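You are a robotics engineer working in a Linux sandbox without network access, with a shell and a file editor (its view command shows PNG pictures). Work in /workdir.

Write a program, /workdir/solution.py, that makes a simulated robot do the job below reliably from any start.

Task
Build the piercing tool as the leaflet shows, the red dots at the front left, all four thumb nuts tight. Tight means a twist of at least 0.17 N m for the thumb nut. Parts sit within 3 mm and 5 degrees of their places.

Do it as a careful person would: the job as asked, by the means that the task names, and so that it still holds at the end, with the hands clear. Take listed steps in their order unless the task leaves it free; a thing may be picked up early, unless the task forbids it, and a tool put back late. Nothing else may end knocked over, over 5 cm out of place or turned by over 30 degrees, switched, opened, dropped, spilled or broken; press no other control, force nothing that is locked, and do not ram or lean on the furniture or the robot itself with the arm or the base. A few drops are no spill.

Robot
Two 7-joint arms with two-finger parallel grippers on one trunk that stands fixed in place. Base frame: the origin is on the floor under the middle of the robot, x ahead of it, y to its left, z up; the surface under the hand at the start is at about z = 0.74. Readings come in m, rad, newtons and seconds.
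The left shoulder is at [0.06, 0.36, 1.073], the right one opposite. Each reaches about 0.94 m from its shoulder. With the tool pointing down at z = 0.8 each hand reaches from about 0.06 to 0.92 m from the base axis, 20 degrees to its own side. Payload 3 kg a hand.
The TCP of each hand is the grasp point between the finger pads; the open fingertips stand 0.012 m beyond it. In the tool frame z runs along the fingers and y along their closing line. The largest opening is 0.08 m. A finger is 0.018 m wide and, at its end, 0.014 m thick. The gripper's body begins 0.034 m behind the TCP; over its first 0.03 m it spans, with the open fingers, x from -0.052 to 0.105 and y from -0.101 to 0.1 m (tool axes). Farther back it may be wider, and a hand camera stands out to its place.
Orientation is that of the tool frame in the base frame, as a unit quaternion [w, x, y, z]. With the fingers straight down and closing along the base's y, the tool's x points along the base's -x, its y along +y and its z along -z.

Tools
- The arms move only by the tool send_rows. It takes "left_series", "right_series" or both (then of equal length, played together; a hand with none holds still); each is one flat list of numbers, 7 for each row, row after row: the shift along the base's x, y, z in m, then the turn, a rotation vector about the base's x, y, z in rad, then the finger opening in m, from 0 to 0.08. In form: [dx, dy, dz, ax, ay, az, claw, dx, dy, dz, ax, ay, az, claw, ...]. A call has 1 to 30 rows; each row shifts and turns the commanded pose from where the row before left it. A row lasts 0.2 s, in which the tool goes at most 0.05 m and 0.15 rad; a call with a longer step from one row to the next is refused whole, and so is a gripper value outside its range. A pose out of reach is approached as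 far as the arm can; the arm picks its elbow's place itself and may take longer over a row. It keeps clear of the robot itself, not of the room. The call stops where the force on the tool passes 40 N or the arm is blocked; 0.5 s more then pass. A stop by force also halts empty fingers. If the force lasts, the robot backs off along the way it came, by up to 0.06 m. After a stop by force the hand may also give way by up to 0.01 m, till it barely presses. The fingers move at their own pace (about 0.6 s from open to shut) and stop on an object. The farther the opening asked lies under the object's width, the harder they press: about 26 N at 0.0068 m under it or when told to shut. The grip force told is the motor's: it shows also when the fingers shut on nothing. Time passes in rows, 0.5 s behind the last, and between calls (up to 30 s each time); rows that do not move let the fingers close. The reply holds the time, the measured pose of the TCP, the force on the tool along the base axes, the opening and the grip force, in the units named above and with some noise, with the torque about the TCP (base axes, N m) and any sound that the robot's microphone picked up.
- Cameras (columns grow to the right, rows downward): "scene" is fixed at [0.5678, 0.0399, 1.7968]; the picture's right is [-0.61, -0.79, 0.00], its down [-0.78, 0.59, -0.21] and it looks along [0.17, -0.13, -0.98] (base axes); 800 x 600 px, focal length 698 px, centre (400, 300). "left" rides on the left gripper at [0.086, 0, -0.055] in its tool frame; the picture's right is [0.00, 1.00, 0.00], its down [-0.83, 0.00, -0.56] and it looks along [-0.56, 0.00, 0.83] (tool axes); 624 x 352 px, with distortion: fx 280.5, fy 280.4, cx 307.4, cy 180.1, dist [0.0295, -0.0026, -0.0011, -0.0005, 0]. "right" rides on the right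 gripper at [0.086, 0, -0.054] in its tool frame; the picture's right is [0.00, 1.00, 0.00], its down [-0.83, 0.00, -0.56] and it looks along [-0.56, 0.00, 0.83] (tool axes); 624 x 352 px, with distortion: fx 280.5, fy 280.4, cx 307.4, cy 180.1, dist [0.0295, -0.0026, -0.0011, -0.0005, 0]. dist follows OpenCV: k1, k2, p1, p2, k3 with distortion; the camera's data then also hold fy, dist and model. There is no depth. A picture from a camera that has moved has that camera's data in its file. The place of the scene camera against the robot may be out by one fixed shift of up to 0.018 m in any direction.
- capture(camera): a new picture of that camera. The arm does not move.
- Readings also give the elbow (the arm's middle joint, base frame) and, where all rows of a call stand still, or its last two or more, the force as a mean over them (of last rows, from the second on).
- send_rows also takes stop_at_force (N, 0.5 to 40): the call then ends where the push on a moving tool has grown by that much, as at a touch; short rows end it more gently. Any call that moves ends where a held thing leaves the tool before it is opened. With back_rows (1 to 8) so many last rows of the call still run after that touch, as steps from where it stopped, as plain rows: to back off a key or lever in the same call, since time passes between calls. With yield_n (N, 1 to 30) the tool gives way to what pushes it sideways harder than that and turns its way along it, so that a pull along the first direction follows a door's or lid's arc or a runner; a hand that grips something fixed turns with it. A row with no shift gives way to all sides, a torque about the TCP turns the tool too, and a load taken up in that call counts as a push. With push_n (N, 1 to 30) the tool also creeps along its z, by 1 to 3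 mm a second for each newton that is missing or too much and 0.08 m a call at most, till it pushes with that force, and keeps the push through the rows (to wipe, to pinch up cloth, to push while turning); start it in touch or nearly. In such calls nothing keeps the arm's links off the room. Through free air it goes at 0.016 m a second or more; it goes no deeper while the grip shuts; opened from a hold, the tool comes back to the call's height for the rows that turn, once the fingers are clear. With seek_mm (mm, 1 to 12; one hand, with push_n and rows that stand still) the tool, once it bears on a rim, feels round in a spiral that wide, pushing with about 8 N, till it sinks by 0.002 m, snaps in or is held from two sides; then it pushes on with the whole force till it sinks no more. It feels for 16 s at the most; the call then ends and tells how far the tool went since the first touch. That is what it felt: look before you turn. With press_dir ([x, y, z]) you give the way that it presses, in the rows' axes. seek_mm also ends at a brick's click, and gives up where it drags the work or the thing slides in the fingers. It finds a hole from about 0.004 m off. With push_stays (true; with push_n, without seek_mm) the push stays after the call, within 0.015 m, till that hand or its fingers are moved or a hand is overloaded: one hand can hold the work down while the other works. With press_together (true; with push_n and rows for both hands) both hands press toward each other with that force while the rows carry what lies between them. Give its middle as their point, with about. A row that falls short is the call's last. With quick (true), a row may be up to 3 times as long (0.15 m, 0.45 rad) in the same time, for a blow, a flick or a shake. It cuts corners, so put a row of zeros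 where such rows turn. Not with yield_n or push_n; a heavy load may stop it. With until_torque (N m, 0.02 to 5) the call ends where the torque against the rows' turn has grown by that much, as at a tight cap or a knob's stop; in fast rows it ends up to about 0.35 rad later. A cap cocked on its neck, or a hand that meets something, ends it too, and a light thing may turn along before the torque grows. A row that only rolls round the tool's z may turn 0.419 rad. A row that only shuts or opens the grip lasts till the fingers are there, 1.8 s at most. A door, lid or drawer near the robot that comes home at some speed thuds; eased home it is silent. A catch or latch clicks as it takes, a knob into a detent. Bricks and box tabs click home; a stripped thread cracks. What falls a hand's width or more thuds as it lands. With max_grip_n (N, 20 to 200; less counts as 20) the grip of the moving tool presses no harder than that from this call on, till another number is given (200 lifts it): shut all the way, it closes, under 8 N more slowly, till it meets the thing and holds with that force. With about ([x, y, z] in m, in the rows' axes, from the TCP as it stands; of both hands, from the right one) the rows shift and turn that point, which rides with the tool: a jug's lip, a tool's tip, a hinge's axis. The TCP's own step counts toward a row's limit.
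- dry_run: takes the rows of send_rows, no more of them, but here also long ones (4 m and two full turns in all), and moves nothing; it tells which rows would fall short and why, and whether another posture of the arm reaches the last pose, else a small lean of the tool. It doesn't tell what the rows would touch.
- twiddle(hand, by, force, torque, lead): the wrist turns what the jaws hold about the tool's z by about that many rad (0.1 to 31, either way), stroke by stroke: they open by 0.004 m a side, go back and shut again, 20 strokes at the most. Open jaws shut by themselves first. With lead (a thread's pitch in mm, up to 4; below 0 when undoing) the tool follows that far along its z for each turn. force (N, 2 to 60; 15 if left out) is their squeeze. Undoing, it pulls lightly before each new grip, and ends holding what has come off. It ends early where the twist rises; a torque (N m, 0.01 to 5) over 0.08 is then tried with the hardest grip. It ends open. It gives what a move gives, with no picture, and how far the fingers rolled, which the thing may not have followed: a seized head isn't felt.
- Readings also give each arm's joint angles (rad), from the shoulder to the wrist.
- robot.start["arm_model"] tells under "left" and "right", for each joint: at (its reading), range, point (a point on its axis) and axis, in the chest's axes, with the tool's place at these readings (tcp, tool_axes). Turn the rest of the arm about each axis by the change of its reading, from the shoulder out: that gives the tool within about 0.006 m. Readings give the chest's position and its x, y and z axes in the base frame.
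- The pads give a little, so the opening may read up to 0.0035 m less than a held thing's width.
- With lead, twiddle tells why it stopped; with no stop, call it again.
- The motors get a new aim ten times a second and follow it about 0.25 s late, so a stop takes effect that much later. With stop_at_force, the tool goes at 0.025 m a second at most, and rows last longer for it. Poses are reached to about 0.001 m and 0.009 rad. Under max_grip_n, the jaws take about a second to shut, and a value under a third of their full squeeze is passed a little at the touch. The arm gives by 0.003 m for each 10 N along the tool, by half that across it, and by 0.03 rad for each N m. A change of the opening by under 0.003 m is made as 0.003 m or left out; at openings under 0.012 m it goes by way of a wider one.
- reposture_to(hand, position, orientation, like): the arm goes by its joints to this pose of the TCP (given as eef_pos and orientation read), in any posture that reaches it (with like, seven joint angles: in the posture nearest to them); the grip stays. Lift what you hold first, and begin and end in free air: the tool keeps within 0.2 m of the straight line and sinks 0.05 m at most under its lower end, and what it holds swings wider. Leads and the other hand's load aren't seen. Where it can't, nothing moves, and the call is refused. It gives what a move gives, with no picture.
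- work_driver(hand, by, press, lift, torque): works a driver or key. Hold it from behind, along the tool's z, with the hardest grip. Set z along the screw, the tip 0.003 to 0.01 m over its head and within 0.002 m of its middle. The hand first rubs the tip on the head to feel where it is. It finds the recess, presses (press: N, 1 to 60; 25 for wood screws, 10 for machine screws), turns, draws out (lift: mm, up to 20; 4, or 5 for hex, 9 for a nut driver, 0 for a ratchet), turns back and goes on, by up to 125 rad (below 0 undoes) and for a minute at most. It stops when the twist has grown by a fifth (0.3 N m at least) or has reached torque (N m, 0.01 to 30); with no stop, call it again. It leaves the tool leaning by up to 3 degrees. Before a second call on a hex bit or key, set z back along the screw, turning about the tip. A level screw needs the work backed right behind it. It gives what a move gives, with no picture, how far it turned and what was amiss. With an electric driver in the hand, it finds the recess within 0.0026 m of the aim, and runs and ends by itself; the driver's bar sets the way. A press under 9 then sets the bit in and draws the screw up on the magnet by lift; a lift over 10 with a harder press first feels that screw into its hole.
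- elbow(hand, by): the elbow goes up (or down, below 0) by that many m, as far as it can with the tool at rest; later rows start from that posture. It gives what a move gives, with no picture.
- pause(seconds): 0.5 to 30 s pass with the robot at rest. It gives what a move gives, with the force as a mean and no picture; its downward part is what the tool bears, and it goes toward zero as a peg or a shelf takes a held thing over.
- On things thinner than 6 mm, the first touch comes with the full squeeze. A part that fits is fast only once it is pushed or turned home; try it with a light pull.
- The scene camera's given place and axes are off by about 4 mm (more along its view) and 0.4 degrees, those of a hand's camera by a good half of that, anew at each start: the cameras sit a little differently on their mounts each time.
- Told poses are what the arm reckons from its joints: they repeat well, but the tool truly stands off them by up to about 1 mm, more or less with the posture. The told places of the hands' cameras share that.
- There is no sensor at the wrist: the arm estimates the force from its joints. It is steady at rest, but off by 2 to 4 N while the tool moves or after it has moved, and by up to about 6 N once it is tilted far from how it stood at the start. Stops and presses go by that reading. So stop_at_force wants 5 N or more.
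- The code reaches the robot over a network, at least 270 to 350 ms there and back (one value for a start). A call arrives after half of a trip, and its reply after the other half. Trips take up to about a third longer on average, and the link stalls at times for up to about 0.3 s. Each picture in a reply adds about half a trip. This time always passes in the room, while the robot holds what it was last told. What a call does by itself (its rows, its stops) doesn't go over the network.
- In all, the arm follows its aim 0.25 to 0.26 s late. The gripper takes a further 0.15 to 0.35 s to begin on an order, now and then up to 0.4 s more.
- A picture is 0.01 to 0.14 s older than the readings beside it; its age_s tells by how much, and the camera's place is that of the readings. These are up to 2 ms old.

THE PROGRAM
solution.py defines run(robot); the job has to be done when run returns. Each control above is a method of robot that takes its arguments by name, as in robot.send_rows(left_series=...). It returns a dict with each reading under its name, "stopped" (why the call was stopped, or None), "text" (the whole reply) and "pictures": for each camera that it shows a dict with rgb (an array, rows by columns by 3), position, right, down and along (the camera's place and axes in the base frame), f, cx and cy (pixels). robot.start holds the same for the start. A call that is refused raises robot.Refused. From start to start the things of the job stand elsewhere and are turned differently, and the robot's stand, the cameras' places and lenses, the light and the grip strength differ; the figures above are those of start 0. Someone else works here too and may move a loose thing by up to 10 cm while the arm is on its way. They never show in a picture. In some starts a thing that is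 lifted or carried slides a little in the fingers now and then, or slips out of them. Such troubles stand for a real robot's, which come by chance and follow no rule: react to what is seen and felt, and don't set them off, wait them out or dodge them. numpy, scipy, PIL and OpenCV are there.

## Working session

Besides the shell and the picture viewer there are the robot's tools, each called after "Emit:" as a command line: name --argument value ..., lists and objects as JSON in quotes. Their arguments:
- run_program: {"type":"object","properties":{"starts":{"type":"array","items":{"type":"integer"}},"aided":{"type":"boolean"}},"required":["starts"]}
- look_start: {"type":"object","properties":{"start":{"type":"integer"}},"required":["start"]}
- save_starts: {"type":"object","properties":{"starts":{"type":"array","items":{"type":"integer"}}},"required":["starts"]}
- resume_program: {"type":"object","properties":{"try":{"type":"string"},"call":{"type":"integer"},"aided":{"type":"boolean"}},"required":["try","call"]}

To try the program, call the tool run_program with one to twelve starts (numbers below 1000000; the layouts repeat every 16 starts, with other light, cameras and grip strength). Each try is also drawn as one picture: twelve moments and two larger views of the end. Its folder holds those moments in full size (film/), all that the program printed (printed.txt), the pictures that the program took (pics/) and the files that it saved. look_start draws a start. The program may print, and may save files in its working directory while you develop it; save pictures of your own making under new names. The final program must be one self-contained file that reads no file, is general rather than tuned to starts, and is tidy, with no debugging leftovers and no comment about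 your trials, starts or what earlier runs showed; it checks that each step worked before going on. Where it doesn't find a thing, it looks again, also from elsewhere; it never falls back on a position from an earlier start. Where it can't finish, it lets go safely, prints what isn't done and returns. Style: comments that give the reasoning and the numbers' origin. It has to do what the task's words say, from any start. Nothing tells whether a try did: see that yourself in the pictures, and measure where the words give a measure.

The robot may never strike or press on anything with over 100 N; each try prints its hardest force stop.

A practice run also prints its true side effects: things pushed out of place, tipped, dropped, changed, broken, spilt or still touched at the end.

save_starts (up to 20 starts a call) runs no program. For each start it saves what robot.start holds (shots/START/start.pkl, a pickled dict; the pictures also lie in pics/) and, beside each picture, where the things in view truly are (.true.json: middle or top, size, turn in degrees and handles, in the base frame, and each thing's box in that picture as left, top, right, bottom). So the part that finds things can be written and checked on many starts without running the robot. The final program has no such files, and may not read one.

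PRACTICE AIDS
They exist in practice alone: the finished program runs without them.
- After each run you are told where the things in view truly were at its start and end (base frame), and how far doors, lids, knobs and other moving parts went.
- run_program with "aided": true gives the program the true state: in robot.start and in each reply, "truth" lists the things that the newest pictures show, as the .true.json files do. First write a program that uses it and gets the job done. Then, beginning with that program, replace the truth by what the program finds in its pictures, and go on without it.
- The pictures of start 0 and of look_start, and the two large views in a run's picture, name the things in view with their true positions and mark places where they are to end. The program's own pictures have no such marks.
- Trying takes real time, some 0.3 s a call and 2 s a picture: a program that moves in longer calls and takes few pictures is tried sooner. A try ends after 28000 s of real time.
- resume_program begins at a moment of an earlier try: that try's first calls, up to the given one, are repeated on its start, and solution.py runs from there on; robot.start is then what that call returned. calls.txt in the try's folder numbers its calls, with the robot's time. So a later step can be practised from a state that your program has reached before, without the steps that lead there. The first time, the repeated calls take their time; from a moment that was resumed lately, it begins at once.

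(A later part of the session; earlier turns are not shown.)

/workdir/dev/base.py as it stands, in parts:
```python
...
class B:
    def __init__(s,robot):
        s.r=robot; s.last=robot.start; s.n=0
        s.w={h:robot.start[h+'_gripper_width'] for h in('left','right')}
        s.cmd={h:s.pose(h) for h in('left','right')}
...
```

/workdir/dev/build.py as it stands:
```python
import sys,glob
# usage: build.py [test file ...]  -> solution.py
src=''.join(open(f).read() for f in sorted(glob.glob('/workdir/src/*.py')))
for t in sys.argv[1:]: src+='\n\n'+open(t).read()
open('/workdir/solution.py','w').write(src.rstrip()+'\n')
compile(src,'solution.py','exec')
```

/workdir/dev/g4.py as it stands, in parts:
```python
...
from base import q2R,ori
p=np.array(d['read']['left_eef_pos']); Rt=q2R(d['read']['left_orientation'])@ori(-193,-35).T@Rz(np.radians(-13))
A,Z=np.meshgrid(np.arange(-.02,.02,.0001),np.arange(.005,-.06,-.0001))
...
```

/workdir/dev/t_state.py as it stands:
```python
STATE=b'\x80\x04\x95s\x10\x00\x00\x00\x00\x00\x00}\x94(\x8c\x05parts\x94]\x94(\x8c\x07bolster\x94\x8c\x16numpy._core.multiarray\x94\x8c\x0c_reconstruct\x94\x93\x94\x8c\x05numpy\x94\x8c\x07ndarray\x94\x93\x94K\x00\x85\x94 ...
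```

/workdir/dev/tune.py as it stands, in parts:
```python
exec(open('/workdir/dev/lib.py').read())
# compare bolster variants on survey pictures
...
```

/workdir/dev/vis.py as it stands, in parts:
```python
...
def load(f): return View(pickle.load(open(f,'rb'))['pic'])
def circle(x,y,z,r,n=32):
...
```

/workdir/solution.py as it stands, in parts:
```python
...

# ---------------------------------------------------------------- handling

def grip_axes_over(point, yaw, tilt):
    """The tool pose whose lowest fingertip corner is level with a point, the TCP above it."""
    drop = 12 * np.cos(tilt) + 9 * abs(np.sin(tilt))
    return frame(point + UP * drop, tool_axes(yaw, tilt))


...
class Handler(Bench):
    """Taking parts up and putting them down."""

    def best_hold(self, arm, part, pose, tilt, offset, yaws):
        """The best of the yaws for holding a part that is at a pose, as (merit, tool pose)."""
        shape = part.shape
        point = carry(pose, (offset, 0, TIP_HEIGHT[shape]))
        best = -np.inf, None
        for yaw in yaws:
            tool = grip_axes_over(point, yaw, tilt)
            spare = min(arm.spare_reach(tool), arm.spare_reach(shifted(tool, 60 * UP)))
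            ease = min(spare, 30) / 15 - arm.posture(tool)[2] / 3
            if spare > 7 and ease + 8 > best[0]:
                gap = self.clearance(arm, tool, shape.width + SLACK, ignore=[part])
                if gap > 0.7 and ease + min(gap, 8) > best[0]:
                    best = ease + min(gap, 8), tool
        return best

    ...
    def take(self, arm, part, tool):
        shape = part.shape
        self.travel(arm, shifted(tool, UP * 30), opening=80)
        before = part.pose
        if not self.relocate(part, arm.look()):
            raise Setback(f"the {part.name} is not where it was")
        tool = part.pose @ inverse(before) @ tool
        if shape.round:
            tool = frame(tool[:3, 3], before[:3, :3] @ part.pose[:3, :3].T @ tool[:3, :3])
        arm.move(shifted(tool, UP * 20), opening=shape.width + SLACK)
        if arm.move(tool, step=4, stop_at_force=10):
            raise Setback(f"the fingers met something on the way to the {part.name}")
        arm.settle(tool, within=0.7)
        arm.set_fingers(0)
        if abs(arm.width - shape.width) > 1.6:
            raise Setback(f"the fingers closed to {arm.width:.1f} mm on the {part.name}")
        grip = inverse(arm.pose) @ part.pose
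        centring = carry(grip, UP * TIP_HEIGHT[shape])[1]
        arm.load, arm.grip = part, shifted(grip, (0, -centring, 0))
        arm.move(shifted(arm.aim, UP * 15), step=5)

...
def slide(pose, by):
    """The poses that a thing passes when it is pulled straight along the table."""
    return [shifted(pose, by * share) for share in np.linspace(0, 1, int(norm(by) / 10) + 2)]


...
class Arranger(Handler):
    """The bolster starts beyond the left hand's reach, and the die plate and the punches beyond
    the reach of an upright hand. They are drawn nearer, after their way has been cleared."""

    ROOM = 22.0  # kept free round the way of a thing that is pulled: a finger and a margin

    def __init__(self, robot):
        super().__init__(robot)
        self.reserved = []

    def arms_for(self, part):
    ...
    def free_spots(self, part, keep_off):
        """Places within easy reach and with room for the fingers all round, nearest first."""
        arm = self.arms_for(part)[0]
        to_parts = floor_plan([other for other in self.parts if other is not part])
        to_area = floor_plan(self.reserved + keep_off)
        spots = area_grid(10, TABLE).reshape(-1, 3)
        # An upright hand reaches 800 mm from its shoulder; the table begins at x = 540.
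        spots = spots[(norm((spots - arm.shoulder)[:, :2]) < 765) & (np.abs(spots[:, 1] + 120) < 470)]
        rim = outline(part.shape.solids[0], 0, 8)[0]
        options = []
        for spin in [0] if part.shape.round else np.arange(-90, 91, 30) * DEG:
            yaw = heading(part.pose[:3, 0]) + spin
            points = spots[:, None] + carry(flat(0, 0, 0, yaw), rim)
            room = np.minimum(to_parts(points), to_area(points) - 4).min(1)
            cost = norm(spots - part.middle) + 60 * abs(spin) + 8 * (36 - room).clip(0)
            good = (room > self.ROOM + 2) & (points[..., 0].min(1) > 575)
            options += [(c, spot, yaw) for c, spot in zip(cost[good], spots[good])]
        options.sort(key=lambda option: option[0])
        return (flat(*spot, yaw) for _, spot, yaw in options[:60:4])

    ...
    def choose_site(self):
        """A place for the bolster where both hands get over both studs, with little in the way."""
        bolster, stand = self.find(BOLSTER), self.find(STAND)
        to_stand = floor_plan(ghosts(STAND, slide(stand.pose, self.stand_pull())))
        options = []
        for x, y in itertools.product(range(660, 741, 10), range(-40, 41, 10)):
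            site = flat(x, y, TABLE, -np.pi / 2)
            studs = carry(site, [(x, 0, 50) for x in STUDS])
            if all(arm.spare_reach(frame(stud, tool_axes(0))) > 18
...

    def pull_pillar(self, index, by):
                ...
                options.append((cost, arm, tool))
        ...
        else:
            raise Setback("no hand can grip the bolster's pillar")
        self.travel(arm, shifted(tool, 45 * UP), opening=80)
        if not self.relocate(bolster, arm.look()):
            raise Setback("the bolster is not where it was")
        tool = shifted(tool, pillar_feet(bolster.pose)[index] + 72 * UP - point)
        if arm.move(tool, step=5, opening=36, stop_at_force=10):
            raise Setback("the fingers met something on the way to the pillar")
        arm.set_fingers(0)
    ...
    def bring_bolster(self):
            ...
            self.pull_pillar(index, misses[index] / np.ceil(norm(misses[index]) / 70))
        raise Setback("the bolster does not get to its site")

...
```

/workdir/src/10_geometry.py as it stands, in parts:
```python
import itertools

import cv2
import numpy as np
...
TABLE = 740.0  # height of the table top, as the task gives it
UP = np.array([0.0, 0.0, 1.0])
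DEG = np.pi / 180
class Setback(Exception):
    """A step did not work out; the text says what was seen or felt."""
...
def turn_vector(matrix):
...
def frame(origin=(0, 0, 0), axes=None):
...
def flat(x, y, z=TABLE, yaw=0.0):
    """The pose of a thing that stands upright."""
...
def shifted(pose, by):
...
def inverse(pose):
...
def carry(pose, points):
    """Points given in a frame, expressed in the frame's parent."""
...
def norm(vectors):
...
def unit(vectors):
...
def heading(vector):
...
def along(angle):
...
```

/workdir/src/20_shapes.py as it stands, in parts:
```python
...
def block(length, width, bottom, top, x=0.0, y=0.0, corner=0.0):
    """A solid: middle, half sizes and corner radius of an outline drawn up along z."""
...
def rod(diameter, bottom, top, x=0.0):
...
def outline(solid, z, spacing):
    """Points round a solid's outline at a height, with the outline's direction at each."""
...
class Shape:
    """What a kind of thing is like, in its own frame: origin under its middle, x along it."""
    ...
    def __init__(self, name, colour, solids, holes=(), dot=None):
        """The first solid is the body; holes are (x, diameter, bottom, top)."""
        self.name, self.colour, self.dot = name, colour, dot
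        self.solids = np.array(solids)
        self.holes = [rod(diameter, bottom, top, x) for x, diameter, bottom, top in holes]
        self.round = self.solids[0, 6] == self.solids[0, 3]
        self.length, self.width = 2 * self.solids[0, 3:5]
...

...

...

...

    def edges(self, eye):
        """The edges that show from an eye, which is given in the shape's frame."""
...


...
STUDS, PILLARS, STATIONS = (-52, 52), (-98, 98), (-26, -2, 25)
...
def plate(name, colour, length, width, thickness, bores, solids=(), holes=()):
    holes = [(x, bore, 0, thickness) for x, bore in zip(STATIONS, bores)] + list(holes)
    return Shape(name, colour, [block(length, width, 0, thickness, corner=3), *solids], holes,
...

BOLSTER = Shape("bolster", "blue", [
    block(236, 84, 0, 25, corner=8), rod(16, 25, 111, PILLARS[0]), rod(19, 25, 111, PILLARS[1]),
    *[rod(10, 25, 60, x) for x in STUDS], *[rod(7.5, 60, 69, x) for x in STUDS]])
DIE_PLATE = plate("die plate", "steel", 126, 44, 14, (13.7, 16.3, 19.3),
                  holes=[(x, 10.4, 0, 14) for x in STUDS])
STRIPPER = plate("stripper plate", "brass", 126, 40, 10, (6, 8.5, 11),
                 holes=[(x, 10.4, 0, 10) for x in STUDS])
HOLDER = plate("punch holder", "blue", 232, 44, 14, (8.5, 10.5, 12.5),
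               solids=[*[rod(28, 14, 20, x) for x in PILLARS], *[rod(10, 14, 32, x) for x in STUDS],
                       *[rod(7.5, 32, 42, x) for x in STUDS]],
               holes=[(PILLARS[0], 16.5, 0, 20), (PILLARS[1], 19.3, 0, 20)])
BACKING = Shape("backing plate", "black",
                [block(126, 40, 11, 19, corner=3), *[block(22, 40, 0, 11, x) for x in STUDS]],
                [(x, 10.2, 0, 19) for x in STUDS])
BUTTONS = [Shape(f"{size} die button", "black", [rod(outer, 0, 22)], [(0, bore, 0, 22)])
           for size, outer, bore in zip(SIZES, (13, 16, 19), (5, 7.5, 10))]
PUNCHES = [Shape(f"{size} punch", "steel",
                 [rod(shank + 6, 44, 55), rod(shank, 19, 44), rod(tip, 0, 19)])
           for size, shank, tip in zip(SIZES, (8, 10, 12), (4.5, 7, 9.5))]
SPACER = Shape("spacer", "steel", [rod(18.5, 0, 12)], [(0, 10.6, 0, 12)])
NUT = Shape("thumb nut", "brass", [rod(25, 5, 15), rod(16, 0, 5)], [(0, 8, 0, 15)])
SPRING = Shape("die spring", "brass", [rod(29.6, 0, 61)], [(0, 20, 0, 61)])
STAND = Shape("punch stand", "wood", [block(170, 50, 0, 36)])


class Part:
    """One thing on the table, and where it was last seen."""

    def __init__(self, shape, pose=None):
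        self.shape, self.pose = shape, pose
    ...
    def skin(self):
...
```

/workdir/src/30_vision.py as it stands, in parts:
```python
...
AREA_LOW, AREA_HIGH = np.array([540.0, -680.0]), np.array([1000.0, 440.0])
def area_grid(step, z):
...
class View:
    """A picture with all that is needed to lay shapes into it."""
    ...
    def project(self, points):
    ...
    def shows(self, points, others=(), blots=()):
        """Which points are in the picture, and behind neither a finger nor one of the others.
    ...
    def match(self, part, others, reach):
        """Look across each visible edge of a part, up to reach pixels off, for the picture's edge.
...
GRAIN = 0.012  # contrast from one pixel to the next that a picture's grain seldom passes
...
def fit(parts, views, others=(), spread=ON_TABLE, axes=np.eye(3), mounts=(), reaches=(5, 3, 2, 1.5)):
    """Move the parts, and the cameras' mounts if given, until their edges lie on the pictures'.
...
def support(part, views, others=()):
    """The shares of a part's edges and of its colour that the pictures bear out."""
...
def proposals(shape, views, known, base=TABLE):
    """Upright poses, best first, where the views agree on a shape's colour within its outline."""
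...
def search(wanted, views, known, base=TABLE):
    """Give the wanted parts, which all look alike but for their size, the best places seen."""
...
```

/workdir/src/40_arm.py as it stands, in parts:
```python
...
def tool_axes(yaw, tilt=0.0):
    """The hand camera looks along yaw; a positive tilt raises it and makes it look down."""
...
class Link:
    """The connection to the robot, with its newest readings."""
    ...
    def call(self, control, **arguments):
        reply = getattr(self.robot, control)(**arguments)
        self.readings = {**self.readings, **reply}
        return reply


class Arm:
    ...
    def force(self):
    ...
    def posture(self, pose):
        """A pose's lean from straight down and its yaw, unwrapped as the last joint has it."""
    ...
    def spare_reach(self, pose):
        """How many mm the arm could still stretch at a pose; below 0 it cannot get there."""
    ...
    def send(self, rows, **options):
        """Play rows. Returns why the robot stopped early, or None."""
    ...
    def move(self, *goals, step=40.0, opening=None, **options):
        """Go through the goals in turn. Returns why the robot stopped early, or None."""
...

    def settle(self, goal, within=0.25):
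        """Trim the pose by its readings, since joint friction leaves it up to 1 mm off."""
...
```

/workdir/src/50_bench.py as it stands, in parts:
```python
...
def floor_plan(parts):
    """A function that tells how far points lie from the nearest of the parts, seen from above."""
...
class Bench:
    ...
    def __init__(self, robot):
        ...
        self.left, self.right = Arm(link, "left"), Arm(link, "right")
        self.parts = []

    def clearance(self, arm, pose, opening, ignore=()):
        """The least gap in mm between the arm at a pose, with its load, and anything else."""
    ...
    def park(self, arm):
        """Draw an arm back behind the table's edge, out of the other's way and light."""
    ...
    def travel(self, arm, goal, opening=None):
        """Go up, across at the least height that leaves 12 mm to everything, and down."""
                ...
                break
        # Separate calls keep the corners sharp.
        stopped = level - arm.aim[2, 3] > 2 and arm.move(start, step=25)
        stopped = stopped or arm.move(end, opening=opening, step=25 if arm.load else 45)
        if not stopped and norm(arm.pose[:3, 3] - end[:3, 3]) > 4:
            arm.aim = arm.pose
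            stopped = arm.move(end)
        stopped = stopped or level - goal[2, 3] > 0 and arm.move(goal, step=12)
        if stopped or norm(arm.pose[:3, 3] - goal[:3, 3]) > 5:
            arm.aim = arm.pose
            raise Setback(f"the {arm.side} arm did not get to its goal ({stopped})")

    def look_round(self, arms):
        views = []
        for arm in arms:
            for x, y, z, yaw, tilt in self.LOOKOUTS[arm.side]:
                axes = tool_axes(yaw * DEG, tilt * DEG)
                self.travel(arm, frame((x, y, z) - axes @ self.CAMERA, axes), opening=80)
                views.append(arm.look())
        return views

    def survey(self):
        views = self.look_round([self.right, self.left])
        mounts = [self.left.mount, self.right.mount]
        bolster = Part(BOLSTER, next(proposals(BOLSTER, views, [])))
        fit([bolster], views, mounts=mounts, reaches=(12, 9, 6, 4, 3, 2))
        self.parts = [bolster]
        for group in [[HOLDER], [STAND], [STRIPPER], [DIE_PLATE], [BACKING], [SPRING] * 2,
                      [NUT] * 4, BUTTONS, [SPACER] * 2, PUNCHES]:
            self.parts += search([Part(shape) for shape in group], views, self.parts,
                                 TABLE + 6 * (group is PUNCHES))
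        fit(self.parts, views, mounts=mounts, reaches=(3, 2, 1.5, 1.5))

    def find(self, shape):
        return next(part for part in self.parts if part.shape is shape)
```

```bash
cd /workdir && cat > src/00_head.py <<'EOF'
"""Build the piercing tool from its parts, as the leaflet shows.

The hand cameras look the table over, and shape models laid into their pictures tell where each
thing is. The bolster is drawn to where both hands reach it. Then each part is gripped, held over
its seat, seen once more together with the tool, and lowered by touch. After any setback the hand
puts down what it holds, the table is looked over anew, and the step is tried again.

Lengths are in mm and angles in rad; poses are 4 by 4 matrices in the base frame.
"""
EOF
python3 - <<'EOF'
import re
def sub(p,a,b,n=1):
    s=open(p).read(); assert a in s,(p,a); open(p,'w').write(s.replace(a,b))
sub('src/10_geometry.py','import itertools\n','import itertools\nfrom typing import NamedTuple\n')
p='src/20_shapes.py'
sub(p,'''        """The first solid is the body; holes are (x, diameter, bottom, top)."""
        self.name, self.colour, self.dot = name, colour, dot
        self.solids = np.array(solids)
        self.holes = [rod(diameter, bottom, top, x) for x, diameter, bottom, top in holes]
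''','''        """The first solid is the body; the holes are rods, and dot is a red dot's place."""
        self.name, self.colour, self.dot = name, colour, dot
        self.solids, self.holes = np.array(solids), list(holes)
''')
sub(p,'''    def edges(self, eye):''','''    def joined(self, other, x, z):
        """This shape with another one built in."""
        shift = np.array([x, 0, z, 0, 0, 0, 0])
        return Shape(self.name, self.colour, [*self.solids, *other.solids + shift],
                     self.holes + [hole + shift for hole in other.holes])

    def edges(self, eye):''')
sub(p,"holes = [(x, bore, 0, thickness) for x, bore in zip(STATIONS, bores)]","holes = [rod(bore, 0, thickness, x) for x, bore in zip(STATIONS, bores)]")
sub(p,"[(x, 10.4, 0, 14) for x in STUDS]","[rod(10.4, 0, 14, x) for x in STUDS]")
sub(p,"[(x, 10.4, 0, 10) for x in STUDS]","[rod(10.4, 0, 10, x) for x in STUDS]")
sub(p,"[(PILLARS[0], 16.5, 0, 20), (PILLARS[1], 19.3, 0, 20)]","[rod(16.5, 0, 20, PILLARS[0]), rod(19.3, 0, 20, PILLARS[1])]")
sub(p,"[(x, 10.2, 0, 19) for x in STUDS]","[rod(10.2, 0, 19, x) for x in STUDS]")
sub(p,"[(0, bore, 0, 22)]","[rod(bore, 0, 22)]")
sub(p,"[(0, 10.6, 0, 12)]","[rod(10.6, 0, 12)]")
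sub(p,"[(0, 8, 0, 15)]","[rod(8, 0, 15)]")
sub(p,"[(0, 20, 0, 61)]","[rod(20, 0, 61)]")
sub(p,'''STAND = Shape("punch stand", "wood", [block(170, 50, 0, 36)])
''','''STAND = Shape("punch stand", "wood", [block(170, 50, 0, 36)])
STAND_FLOOR = TABLE + 6  # where the punches' tips rest in it

# All that lies round the bolster, in kinds that look alike; large things first, as they hide most.
KINDS = [[HOLDER], [STAND], [STRIPPER], [DIE_PLATE], [BACKING], [SPRING] * 2, [NUT] * 4, BUTTONS,
         [SPACER] * 2, PUNCHES]
''')
p='src/40_arm.py'
sub(p,'''        reply = getattr(self.robot, control)(**arguments)
''','''        try:
            reply = getattr(self.robot, control)(**arguments)
        except self.robot.Refused as refusal:
            raise Setback(f"the robot refused {control}: {refusal}") from refusal
''')
s=open(p).read()
a=s.index('    def settle(')
s=s[:a]+'''    def settle(self, goal, within):
        """Trim the pose by its readings, since joint friction leaves it up to 1 mm off."""
        for _ in range(3):
            miss = goal[:3, 3] - self.pose[:3, 3]
            if norm(miss[:2]) < within and abs(miss[2]) < 1:
                break
            self.aim = self.pose
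            self.move(goal)

    def rise(self, height, **options):
        return self.move(shifted(self.aim, UP * height), **{"step": 8, **options})

    def seek(self):
        """Feel round for a hole with the load; the spiral also shakes a jammed part loose."""
        self.send([0] * 6 + [self.opening / 1000], push_n=8, seek_mm=2.5, press_dir=[0, 0, -1])
        self.aim = self.pose

    def ratchet(self, angle, opening):
        """Two strokes: shut, roll clockwise, open, roll back. Still rows let the arm catch up."""
        still, roll = np.zeros(6), np.append(np.zeros(3), self.aim[:3, 2] * angle / 5)
        rows = [[*row, width / 1000] for way, width in ((1, 0), (-1, opening))
                for row in [still, *[way * roll] * 5, still]]
        self.opening = opening
        return self.send(rows * 2)

    def feels_twist(self, torque):
        """Turn what is between the fingers a little; True if it resists with that torque."""
        reply = self.link.call("twiddle", hand=self.side, by=0.7, torque=torque)
        self.aim, self.opening = self.pose, self.width
        return "torque" in (reply["stopped"] or "")

    def set_fingers(self, opening):
        self.move(self.aim, opening=opening)

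    def holds(self, shape):
        """The pads give by up to 3.5 mm, so the opening reads less than the width held."""
        return -3.5 < self.width - shape.width < 1.2

    def look(self):
        picture = self.link.call("capture", camera=self.side)["pictures"][self.side]
        return View(picture, self.mount, self.pose, self.width)


'''
open(p,'w').write(s)

p='src/50_bench.py'; s=open(p).read()
s=s[:s.index('# ---------------------------------------------------------------- handling')]
s=s.replace('''        self.parts = []

''','''        self.bolster = Part(BOLSTER)  # its shape grows with each part that is built in
        self.parts = []
        self.missing = [self.bolster] + [Part(shape) for kind in KINDS for shape in kind]
        # Each look round is taken from other places than the one before: shift, then yaw.
        self.detours = itertools.cycle([((0, 0, 0), 0), ((-20, 45, -25), 18), ((-20, -45, -25), -18)])

''',1)
a=s.index('        # Separate calls keep the corners sharp.')
s=s[:a]+'''        # Separate calls keep the corners sharp.
        stopped = level - arm.aim[2, 3] > 2 and arm.move(start, step=25)
        stopped = stopped or arm.move(end, opening=opening, step=25 if arm.load else 45)
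        # Friction explains 1.5 mm or 0.015 rad; more is left over from a push that was cut short.
        miss = inverse(end) @ arm.pose
        if norm(miss[:3, 3]) > 1.5 or norm(turn_vector(miss[:3, :3])) > 0.015:
            arm.aim = arm.pose
        if not stopped and not np.allclose(arm.aim, goal):
            stopped = arm.move(goal, step=12)
        if stopped:
            raise Setback(f"the {arm.side} arm was stopped on its way: {stopped}")

    def look_round(self):
        views, (shift, spin) = [], next(self.detours)
        for arm in (self.right, self.left):
            for *place, yaw, tilt in self.LOOKOUTS[arm.side]:
                axes = tool_axes((yaw + spin) * DEG, tilt * DEG)
                tool = frame(np.add(place, shift) - axes @ self.CAMERA, axes)
                if arm.spare_reach(tool) > 5:
                    self.travel(arm, tool, opening=80)
                    views.append(arm.look())
        return views

    def relocate(self, part, views, reaches=(8, 5, 3, 2, 1.5)):
        """Correct the pose of a part that stands; False if it is not about there any more."""
        trial = Part(part.shape, part.pose)
        others = [other for other in self.parts if other is not part]
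        fit([trial], views, others, reaches=reaches)
        edges, paint = support(trial, views, others)
        if edges < 0.4 or (paint < 0.25 and part is not self.bolster):
            return False
        part.pose = trial.pose
        return True

    def find_bolster(self, views):
        """The bolster is so large that it shows plainly while the cameras' mounts are unknown."""
        for pose in itertools.islice(proposals(BOLSTER, views, []), 3):
            self.bolster.pose = pose
            fit([self.bolster], views, mounts=self.mounts, reaches=(12, 9, 6, 4, 3, 2))
            if support(self.bolster, views)[0] > 0.45:
                return self.note_found([self.bolster])
        raise Setback("the bolster was not found")

    def note_found(self, parts):
        self.parts += parts
        self.missing = [part for part in self.missing if part not in parts]

    def note_lost(self, part):
        self.parts.remove(part)
        self.missing.append(part)

    def survey(self):
        """Look the table over: keep what is still in its place, and search for the rest."""
        views = self.look_round()
        for part in list(self.parts):
            if not self.relocate(part, views):
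                self.note_lost(part)
        if self.bolster in self.missing:
            self.find_bolster(views)
        for kind in KINDS:
            if wanted := [part for part in self.missing if part.shape in kind]:
                base = STAND_FLOOR if kind is PUNCHES else TABLE
                self.note_found(search(wanted, views, self.parts, base))
        fit(self.parts, views, mounts=self.mounts, reaches=(3, 2, 1.5, 1.5))
        if self.missing:
            raise Setback("not found: " + ", ".join(part.name for part in self.missing))

    def loose(self, *shapes):
        return [part for part in self.parts if part.shape in shapes]


'''
s=s.replace('''        self.bolster = Part(BOLSTER)''','''        self.mounts = [self.left.mount, self.right.mount]
        self.bolster = Part(BOLSTER)''')
open(p,'w').write(s)
EOF
cat > src/60_handling.py <<'EOF'
# ---------------------------------------------------------------- handling

def grip_axes_over(point, yaw, tilt):
    """The tool pose whose lowest fingertip corner is level with a point, the TCP above it."""
    drop = 12 * np.cos(tilt) + 9 * abs(np.sin(tilt))
    return frame(point + UP * drop, tool_axes(yaw, tilt))


# How far above a part's underside the fingertips end. What lies lower has to stay free to go
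# into its hole; on a nut and a spring, the palm has to stay above the pillars (112 mm).
TIP_HEIGHT = {DIE_PLATE: 2.5, STRIPPER: 2, HOLDER: 2.5, BACKING: 6, SPACER: 2.5, NUT: 8.3,
              SPRING: 49, **dict.fromkeys(BUTTONS, 12), **dict.fromkeys(PUNCHES, 45.5)}
SLACK = 10.0  # how much wider than a part the fingers open beside it
ALL_ROUND = np.arange(0, 360, 10) * DEG
# Spreads in the tool frame. The pads centre and square a part; it can only move along them and
# turn about their line: a little as they shut, and more if it slides.
IN_HAND = np.array([1, 0.15, 0.3, 0.005, 0.02, 0.005])
SLID = np.array([6, 0.15, 6, 0.005, 0.2, 0.005])


class Handler(Bench):
    """Taking parts up and putting them down."""

    def best_hold(self, arm, part, pose, tilt, offset, yaws):
        """The best of the yaws for holding a part that is at a pose, as (merit, tool pose)."""
        shape = part.shape
        point = carry(pose, (offset, 0, TIP_HEIGHT[shape]))
        best = -np.inf, None
        for yaw in yaws:
            tool = grip_axes_over(point, yaw, tilt)
            spare = min(arm.spare_reach(tool), arm.spare_reach(shifted(tool, 60 * UP)))
            ease = min(spare, 30) / 15 - arm.posture(tool)[2] / 3
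            if spare > 7 and ease + 8 > best[0]:
                gap = self.clearance(arm, tool, shape.width + SLACK, ignore=[part])
                if gap > 0.7 and ease + min(gap, 8) > best[0]:
                    best = ease + min(gap, 8), tool
        return best

    def plan(self, arm, part, goal, upright_yaw=None):
        """(merit, tool pose for taking a part, tool pose for putting it at a goal), or None.

        Tilting the hand, or gripping a plate off its middle, adds reach. With upright_yaw the
        hand has to end upright and at that yaw.
        """
        shape, plans = part.shape, []
        tilts = [0, 12, 20, 28, 35] if shape.round else [0, 8, 14, 20]
        holds = [(0, 0)] if shape.round else list(itertools.product((0, 6, 12), (0, np.pi)))
        for tilt in np.array(tilts if upright_yaw is None else [0]) * DEG:
            for offset, end in holds:
                cost = 8 * tilt + 0.15 * offset
                if plans and max(plan[0] for plan in plans) > 20 - cost:
                    continue
                ends = []
                for pose in (part.pose, goal):
                    yaws = ALL_ROUND if shape.round else [heading(pose[:3, 0]) + end]
                    if pose is goal and upright_yaw is not None:
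                        yaws = [upright_yaw]
                    ends.append(self.best_hold(arm, part, pose, tilt, offset * np.cos(end), yaws))
                    if ends[-1][1] is None:
                        break
                else:
                    plans.append((ends[0][0] + ends[1][0] - cost, ends[0][1], ends[1][1]))
        return max(plans, key=lambda plan: plan[0], default=None)

    def grasp(self, arm, part, tool):
        """Look at a part from close by, and shut the fingers on it."""
        shape, before = part.shape, part.pose
        self.travel(arm, shifted(tool, UP * 30), opening=80)
        if not self.relocate(part, [arm.look()]):
            raise Setback(f"the {part.name} is not where it was")
        if shape.round:
            tool = shifted(tool, part.pose[:3, 3] - before[:3, 3])
        else:
            tool = part.pose @ inverse(before) @ tool
        arm.move(shifted(tool, UP * 20), opening=shape.width + SLACK)
        if arm.move(tool, step=4, stop_at_force=10):
            raise Setback(f"the fingers met something on the way to the {part.name}")
        arm.settle(tool, within=0.7)
        arm.set_fingers(0)
        if not arm.holds(shape):
            raise Setback(f"the fingers shut to {arm.width:.0f} mm on the {part.name}")

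    def take(self, arm, part, tool):
        self.grasp(arm, part, tool)
        grip = inverse(arm.pose) @ part.pose
        centring = carry(grip, UP * TIP_HEIGHT[part.shape])[1]
        arm.load, arm.grip = part, shifted(grip, (0, -centring, 0))
        if arm.rise(15, step=5) or not arm.holds(part.shape):
            raise Setback(f"the {part.name} did not come up")

    def measure_grip(self, arm, view):
        """See how the load sits in the fingers. It has slid if that explains the picture better."""
        part, trials = arm.load, []
        others = [other for other in self.parts if other is not part]
        for spread, reaches, doubt in ((IN_HAND, (4, 3, 2, 1.5), 0),
                                       (SLID, (14, 10, 7, 5, 3, 2, 1.5), 0.1)):
            trial = Part(part.shape, arm.pose @ arm.grip)
            fit([trial], [view], others, spread, arm.pose[:3, :3], reaches=reaches)
            trials.append((support(trial, [view], others)[0] - doubt, trial.pose))
        edges, part.pose = max(trials, key=lambda trial: trial[0])
        if edges < 0.25 or not arm.holds(part.shape):
            raise Setback(f"the {part.name} does not show between the fingers")
        arm.grip = inverse(arm.pose) @ part.pose

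    @staticmethod
    def tool_for(arm, place, tool):
        """The tool pose, near the given one, that brings the load upright onto a place."""
        turned = tool @ arm.grip if arm.load.shape.round else place
        return flat(*place[:3, 3], heading(turned[:3, 0])) @ inverse(arm.grip)

    def put_down(self, arm, spot, tool):
        part = arm.load
        self.travel(arm, shifted(self.tool_for(arm, spot, tool), UP * 12))
        self.measure_grip(arm, arm.look())
        tool = self.tool_for(arm, spot, tool)
        arm.move(shifted(tool, UP * 5), shifted(tool, UP * -2), step=2, stop_at_force=6)
        pose = arm.pose @ arm.grip
        part.pose = flat(*pose[:2, 3], TABLE, heading(pose[:3, 0]))
        self.release(arm)

    @staticmethod
    def release(arm):
        arm.set_fingers(arm.load.shape.width + SLACK)
        arm.load = None
        arm.rise(25)


EOF
cat > src/70_arranging.py <<'EOF'
# ---------------------------------------------------------------- bringing things within reach

def pillar_feet(pose):
    return carry(pose, [(x, 0, 0) for x in PILLARS])


def ghosts(shape, poses):
    return [Part(shape, pose) for pose in poses]


def slide(pose, by):
    """The poses that a thing passes when it is pulled straight along the table."""
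    return [shifted(pose, by * share) for share in np.linspace(0, 1, int(norm(by) / 10) + 2)]


def trail(pose, pillar, by):
    """The poses that the bolster passes when one pillar is pulled. Friction makes it swing
    about a point 165 mm from that pillar (as measured), and that point trails behind."""
    x = PILLARS[pillar]
    foot, pivot = carry(pose, [(x, 0, 0), (x - 165 * np.sign(x), 0, 0)])
    poses = []
    for at in np.linspace(foot, foot + by, 10):
        outward = unit(at - pivot)
        pivot = at - 165 * outward
        poses.append(flat(*at - abs(x) * outward, heading(x * outward)))
    return poses


def walk(pose, site):
    """The poses that the bolster passes when its pillars are pulled to a site by turns."""
    poses = [pose]
    for pillar in (0, 1, 0):
        poses += trail(poses[-1], pillar, (pillar_feet(site) - pillar_feet(poses[-1]))[pillar])
    return poses


class Arranger(Handler):
    """The bolster starts beyond the left hand's reach, and the die plate and the punches beyond
    the reach of an upright hand. They are drawn nearer, after their way has been cleared."""

    ROOM = 22.0  # kept free round the way of a thing that is pulled: a finger and a margin
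    FAR = (16, 12, 8, 5, 3, 2, 1.5)  # a pulled thing may end some 10 mm from where it should

    def __init__(self, robot):
        super().__init__(robot)
        self.site = None
        self.stand_drawn = False

    def arms_for(self, part):
        """The arms, first the one on the side where the part's kind is laid out."""
        on_left = part.shape.round and part.shape is not NUT
        return [self.left, self.right] if on_left else [self.right, self.left]

    def movable(self):
        return [part for part in self.parts
                if part is not self.bolster and part.shape not in (STAND, *PUNCHES)]

    def in_the_way(self, area, parts):
        distance = floor_plan(area)
        return [part for part in parts if distance(part.skin[::3]).min() < self.ROOM]

    def free_spots(self, part, arm, keep_off=()):
        """Places within easy reach and with room for the fingers all round, nearest first."""
        to_parts = floor_plan([other for other in self.parts if other is not part])
        to_area = floor_plan([Part(BOLSTER, self.site), *self.stand_way(), *keep_off])
        spots = area_grid(10, TABLE).reshape(-1, 3)
        # An upright hand reaches 800 mm from its shoulder; the table begins at x = 540.
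        spots = spots[(norm((spots - arm.shoulder)[:, :2]) < 765)
                      & (spots[:, 1] > AREA_LOW[1] + 90) & (spots[:, 1] < AREA_HIGH[1] - 90)]
        rim = outline(part.shape.solids[0], 0, 8)[0]
        options = []
        for spin in [0] if part.shape.round else np.arange(-90, 91, 30) * DEG:
            yaw = heading(part.pose[:3, 0]) + spin
            points = spots[:, None] + carry(flat(0, 0, 0, yaw), rim)
            room = np.minimum(to_parts(points), to_area(points) - 4).min(1)
            cost = norm(spots - part.middle) + 60 * abs(spin) + 8 * (36 - room).clip(0)
            good = (room > self.ROOM + 2) & (points[..., 0].min(1) > 575)
            options += [(c, spot, yaw) for c, spot in zip(cost[good], spots[good])]
        options.sort(key=lambda option: option[0])
        return [flat(*spot, yaw) for _, spot, yaw in options[:60:4]]

    def set_aside(self, part, keep_off=()):
        """Move a part to a free spot; False if no hand can."""
        for spot in self.free_spots(part, self.arms_for(part)[0], keep_off):
            for arm in self.arms_for(part):
                if plan := self.plan(arm, part, spot):
                    self.take(arm, part, plan[1])
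                    self.put_down(arm, spot, plan[2])
                    return True
        return False

    def free(self, part, keep_off=()):
        """Get a part to a free spot, if need be after drawing it nearer or moving a neighbour."""
        neighbours = [other for other in self.movable() if other is not part]
        neighbours.sort(key=lambda other: floor_plan([part])(other.skin).min())
        if not part.shape.round and norm((part.middle - self.right.shoulder)[:2]) > 785:
            self.bring_plate(part)
        elif not (self.set_aside(part, keep_off) or any(
                self.set_aside(other, [*keep_off, Part(other.shape, other.pose)])
                for other in neighbours[:3])):
            raise Setback(f"no hand can get at the {part.name}")

    def clear(self, area, but=None):
        for _ in self.parts:
            blocking = self.in_the_way(area, [part for part in self.movable() if part is not but])
            if not blocking:
                return
            self.free(max(blocking, key=lambda part: part.shape.height), area)
        raise Setback("the way cannot be cleared")

    def stand_pull(self):
        """How far to draw the stand: till its punches are 850 mm from the shoulder, which takes
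        a tilt of 20 degrees, but well short of the 5 cm that it may end out of place."""
        farthest = max((norm((punch.middle - self.left.shoulder)[:2])
                        for punch in self.loose(*PUNCHES)), default=0)
        if self.stand_drawn or farthest < 864:
            return np.zeros(3)
        way = (self.left.shoulder - self.loose(STAND)[0].middle) * (1, 1, 0)
        return unit(way) * min(farthest - 850, 38)

    def stand_way(self):
        return ghosts(STAND, slide(self.loose(STAND)[0].pose, self.stand_pull()))

    def choose_site(self):
        """A place for the bolster where both hands get over both studs, with little in the way."""
        pose, to_stand, options = self.bolster.pose, floor_plan(self.stand_way()), []
        for x, y in itertools.product(range(660, 741, 10), range(-40, 41, 10)):
            site = flat(x, y, TABLE, -np.pi / 2)
            studs = carry(site, [(stud, 0, 50) for stud in STUDS])
            if all(arm.spare_reach(frame(stud, tool_axes(0))) > 18
                   for arm in (self.left, self.right) for stud in studs):
                blocking = self.in_the_way(ghosts(BOLSTER, walk(pose, site)), self.movable())
                crowding = max(0, 45 - to_stand(Part(BOLSTER, site).skin).min())
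                cost = sum(1 if part.shape.round else 3 for part in blocking) + crowding / 10
                options.append((cost + norm(site[:3, 3] - pose[:3, 3]) / 200, site))
        return min(options, key=lambda option: option[0])[1]

    def pillar_hold(self, point, by):
        """An arm and a pose for gripping a pillar so that a pad, not friction, pushes it."""
        options = []
        for arm, tilt, side, askew in itertools.product(
                (self.right, self.left), (0, 10, 20, 28, 35), (-90, 90), range(-45, 46, 15)):
            tool = grip_axes_over(point, heading(by) + (side + askew) * DEG, tilt * DEG)
            if min(arm.spare_reach(shifted(tool, step)) for step in (0, by, 50 * UP)) > 7:
                cost = tilt / 20 + (askew / 20) ** 2 + (norm(arm.aim[:3, 3] - point) > 300) / 2
                options.append((cost, arm, tool))
        for _, arm, tool in sorted(options, key=lambda option: option[0]):
            if all(self.clearance(arm, shifted(tool, share * by), 36, ignore) > 3
                   for share, ignore in [(0, []), (0.5, [self.bolster]), (1, [self.bolster])]):
                return arm, tool
        raise Setback("no hand can grip the bolster's pillar")

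    def pull_pillar(self, pillar, by):
        bolster = self.bolster
        foot = pillar_feet(bolster.pose)[pillar]
        # With the fingertips 72 mm up the palm clears the pillar, and the bolster does not tip.
        arm, tool = self.pillar_hold(foot + 72 * UP, by)
        self.travel(arm, shifted(tool, 45 * UP), opening=80)
        if not self.relocate(bolster, [arm.look()]):
            raise Setback("the bolster is not where it was")
        tool = shifted(tool, pillar_feet(bolster.pose)[pillar] - foot)
        if arm.move(tool, step=5, opening=36, stop_at_force=10):
            raise Setback("the fingers met something on the way to the pillar")
        arm.set_fingers(0)
        # The arm gives 0.55 mm for each newton; it takes 20 N to draw the bolster lengthwise
        # and 13 N to swing one end round.
        lengthwise = abs(unit(by) @ bolster.pose[:3, 0])
        arm.move(shifted(tool, by + unit(by) * 0.55 * (13 + 7 * lengthwise)), step=5)
        moved = (arm.pose[:3, 3] - tool[:3, 3]) * (1, 1, 0)
        arm.move(shifted(tool, moved), step=5)  # slacken, so that the hand does not spring on
        arm.set_fingers(36)
        arm.rise(45, step=10)
        arm.set_fingers(80)
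        bolster.pose = trail(bolster.pose, pillar, moved)[-1]
        if not self.relocate(bolster, [arm.look()], self.FAR):
            raise Setback("the bolster did not follow")

    def bring_bolster(self):
        if self.site is None:
            self.site = self.choose_site()
        self.clear(ghosts(BOLSTER, walk(self.bolster.pose, self.site)))
        for _ in range(10):
            misses = pillar_feet(self.site) - pillar_feet(self.bolster.pose)
            if norm(misses).max() < 10:
                return
            pillar = 0 if norm(misses[0]) > 9 else 1
            self.pull_pillar(pillar, misses[pillar] / np.ceil(norm(misses[pillar]) / 70))
        raise Setback("the bolster does not get to its site")

    def bring_stand(self):
        """Draw the stand by its middle punch, which does not turn it."""
        arm, stand, by = self.left, self.loose(STAND)[0], self.stand_pull()
        if not by.any():
            return
        self.clear(self.stand_way())
        punch = min(self.loose(*PUNCHES), key=lambda part: norm(part.middle - stand.middle))
        holds = (self.best_hold(arm, punch, punch.pose, tilt * DEG, 0, ALL_ROUND)[1]
                 for tilt in (20, 28, 35, 42))
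        tool = next((tool for tool in holds if tool is not None), None)
        if tool is None:
            raise Setback("the punch stand is out of reach")
        self.grasp(arm, punch, tool)
        self.stand_drawn = True
        arm.move(shifted(arm.aim, by), step=3)
        arm.set_fingers(punch.shape.width + SLACK)
        arm.rise(30)
        arm.set_fingers(80)
        view, drawn = arm.look(), self.loose(STAND, *PUNCHES)
        for part in drawn:
            part.pose = shifted(part.pose, by)
        before = stand.pose
        if not self.relocate(stand, [view], self.FAR):
            raise Setback("the punch stand did not follow")
        for punch in self.loose(*PUNCHES):
            punch.pose = stand.pose @ inverse(before) @ punch.pose

    def bring_plate(self, plate):
        """Draw a plate that is too far off to be gripped, by pressing the fingertips on it."""
        arm, options = self.right, []
        out = (plate.middle - arm.shoulder) * (1, 1, 0)
        others = [part for part in self.parts if part is not plate]
        for bearing in np.arange(-6, 7) * DEG:
            by = 772 * along(heading(out) + bearing) - out
            blocking = self.in_the_way(ghosts(plate.shape, slide(plate.pose, by)), others)
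            fixed = sum(part not in self.movable() for part in blocking)
            options.append((100 * fixed + len(blocking) + norm(by) / 60, by))
        by = min(options, key=lambda option: option[0])[1]
        self.clear(ghosts(plate.shape, slide(plate.pose, by)), plate)
        point = carry(plate.pose, UP * plate.shape.top)
        for tilt in (10, 20, 28, 35, 40):
            tool = frame(point, tool_axes(heading(out) + np.pi, tilt * DEG)) @ frame((9, 0, -12))
            if arm.spare_reach(shifted(tool, -3 * UP)) > 5:
                break
        self.travel(arm, shifted(tool, 30 * UP), opening=80)
        if not self.relocate(plate, [arm.look()]):
            raise Setback(f"the {plate.name} is not where it was")
        arm.move(shifted(tool, 6 * UP), step=6, opening=0)
        arm.move(shifted(tool, -5 * UP), step=1, stop_at_force=6)
        # 2 mm beyond the touch make some 4 N, and rubber grips the plate better than the table.
        start = shifted(tool, UP * (arm.pose[2, 3] - tool[2, 3] - 2))
        arm.move(start)
        arm.move(shifted(start, by), step=3)
        arm.rise(35, opening=80)
        plate.pose = shifted(plate.pose, by)
        if not self.relocate(plate, [arm.look()], self.FAR):
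            raise Setback(f"the {plate.name} did not follow")


EOF
cat > src/80_assembling.py <<'EOF'
# ---------------------------------------------------------------- assembling

class Seat(NamedTuple):
    """Where a part belongs, in the bolster's frame."""
    shape: Shape
    x: float
    z: float
    entry: float  # the height of its underside when it first meets its stud, pillar or hole
    rest: float = 0  # how far above its seat it stays until it is pressed or screwed home

    @property
    def name(self):
        side = "" if abs(self.x) < STUDS[1] else "left " if self.x < 0 else "right "
        level = "" if self.shape is not NUT else "lower " if self.z < 100 else "upper "
        return level + side + self.shape.name


# The leaflet's order. Each height is the sum of the parts below; the studs end at 70 and 128 and
# the pillars at 112. A button's fit is tight for the last 7 mm; a thread is 7.5 mm long.
SEATS = [
    Seat(DIE_PLATE, 0, 25, entry=70),
    *[Seat(button, x, 25, entry=39, rest=7) for button, x in zip(BUTTONS, STATIONS)],
    *[Seat(SPACER, x, 39, entry=70) for x in STUDS],
    Seat(STRIPPER, 0, 51, entry=70),
    *[Seat(NUT, x, 61, entry=70, rest=7.5) for x in STUDS],
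    *[Seat(SPRING, x, 25, entry=112) for x in PILLARS],
    Seat(HOLDER, 0, 86, entry=112),
    *[Seat(punch, x, 56, entry=100) for punch, x in zip(PUNCHES, STATIONS)],
    Seat(BACKING, 0, 100, entry=128),
    *[Seat(NUT, x, 119, entry=128, rest=7.5) for x in STUDS],
]
# The hand's told place is up to 1 mm off, so the tool may seem that far off the table.
NEARBY = np.array([5, 5, 0.7, 0.004, 0.004, 0.05])
SEATED = np.array([0.7, 0.7, 3, 0.02, 0.02, 0.01])
# Fingers on a lower nut clear the pillar while they close 33 degrees or more off the tool's axis.
STROKE = 110 * DEG
PITCH = 1.25  # M8
TIGHT = 0.18  # N m; the task asks for 0.17


class Assembler(Arranger):
    """Building the tool up, part by part."""

    def place_of(self, seat):
        return self.bolster.pose @ flat(seat.x, 0, seat.z)

    def stroke_start(self, arm):
        """The yaw at which the hand begins a stroke on a nut."""
        return heading(self.bolster.pose[:3, 0]) + (arm is self.right) * np.pi + STROKE / 2

    def choose(self, seat):
        """An arm, a part for a seat, and the tool poses for taking it and for seating it."""
        place = shifted(self.place_of(seat), UP * seat.rest)
        for _ in range(4):
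            parts = self.loose(seat.shape)
            for arm in self.arms_for(parts[0]):
                yaw = self.stroke_start(arm) if seat.shape is NUT else None
                options = [(plan, part) for part in parts
                           if (plan := self.plan(arm, part, place, yaw))]
                if options:
                    # What stands nearest to the tool goes first, before that grows taller.
                    (_, taking, seating), part = max(options, key=lambda option: (
                        option[0][0] - norm(option[1].middle - place[:3, 3]) / 20))
                    return arm, part, taking, seating
            self.free(parts[0])
        raise Setback(f"no hand can bring the {seat.name} to its seat")

    def sight_tool(self, view):
        """The tool's pose as one view has it, or None if too little of it shows there."""
        seen = Part(self.bolster.shape, self.bolster.pose)
        others = [part for part in self.parts if part is not self.bolster]
        fit([seen], [view], others, NEARBY, reaches=(5, 3, 2, 1.5))
        if support(seen, [view], others)[0] < 0.45:
            return None
        self.bolster.pose = flat(*seen.pose[:2, 3], TABLE, heading(seen.pose[:3, 0]))
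        return seen.pose

    def aim_load(self, arm, seat, tool):
        """Hold the load over its seat and look at both; returns the tool pose that seats it."""
        for aside in (0, 55):  # a long plate hides what is right under it
            hover = self.bolster.pose @ flat(seat.x, -aside, seat.entry + 7)
            self.travel(arm, self.tool_for(arm, hover, tool))
            view = arm.look()
            self.measure_grip(arm, view)
            if (pose := self.sight_tool(view)) is not None:
                return self.tool_for(arm, pose @ flat(seat.x, 0, seat.z), tool)
        raise Setback("the tool is not where it was")

    @staticmethod
    def lower(arm, seat, tool):
        """Lower the load until it rests; True if that is as deep as it should be."""
        def height():
            return arm.pose[2, 3] - tool[2, 3] - seat.rest

        arm.move(shifted(tool, UP * (seat.entry - seat.z + 5)), step=12)
        arm.settle(shifted(tool, UP * (seat.entry - seat.z + 3)), within=0.6)
        for _ in range(2):
            arm.move(shifted(tool, UP * (seat.rest - 3)), step=2, stop_at_force=6)
            if height() < 1.2:
                break
            arm.seek()
            tool = shifted(tool, (arm.pose[:3, 3] - tool[:3, 3]) * (1, 1, 0))
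            if height() < 2:
                break
        return height() < 2 and arm.holds(seat.shape)

    def seen_height(self, arm, seat, others, expected):
        """How far above its seat a part shows from where the hand is, or None if it does not."""
        place, view = self.place_of(seat), arm.look()
        trial = Part(seat.shape, shifted(place, UP * expected))
        fit([trial], [view], others, SEATED, reaches=(5, 3, 2, 1.5))
        offset = trial.pose[:3, 3] - place[:3, 3]
        if support(trial, [view], others)[0] > 0.3 and norm(offset[:2]) < 2.5:
            return offset[2]
        return None

    def install(self, seat):
        arm, part, taking, tool = self.choose(seat)
        self.take(arm, part, taking)
        for _ in range(3):
            tool = self.aim_load(arm, seat, tool)
            if self.lower(arm, seat, tool):
                break
            arm.move(shifted(tool, UP * (seat.entry - seat.z + 7)), step=3, stop_at_force=15)
        else:
            raise Setback(f"the {seat.name} does not go onto its seat")
        if seat.shape is NUT:
            arm.rise(-1)  # a push of 2 N starts the thread
            arm.ratchet(STROKE, NUT.width + 7)
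        self.release(arm)
        self.parts.remove(part)
        self.seen_height(arm, seat, self.parts, seat.rest)
        self.bolster.shape = self.bolster.shape.joined(seat.shape, seat.x, seat.z)

    def nearest_arm(self, point):
        return min((self.left, self.right), key=lambda arm: norm(arm.aim[:3, 3] - point))

    def press_home(self, seat):
        """Press a button in with the shut fingertips; the grip alone slides at under 20 N."""
        top = carry(self.place_of(seat), UP * seat.shape.height)
        arm = self.nearest_arm(top)
        tool = grip_axes_over(top, self.stroke_start(arm) - STROKE / 2, 0)
        for _ in range(2):
            self.travel(arm, shifted(tool, UP * 15), opening=0)
            arm.settle(shifted(tool, UP * 9), within=0.6)
            # The arm bends outward as it presses, which would jam the button: it gives way by
            # 0.4 mm for each newton that pushes it aside.
            for _ in range(22):
                stopped = arm.move(shifted(arm.aim, 0.4 * arm.force * (1, 1, 0) - 2 * UP))
                height = arm.pose[2, 3] - tool[2, 3]
                if stopped or arm.force[2] > 30 or (height < 0.8 and arm.force[2] > 22):
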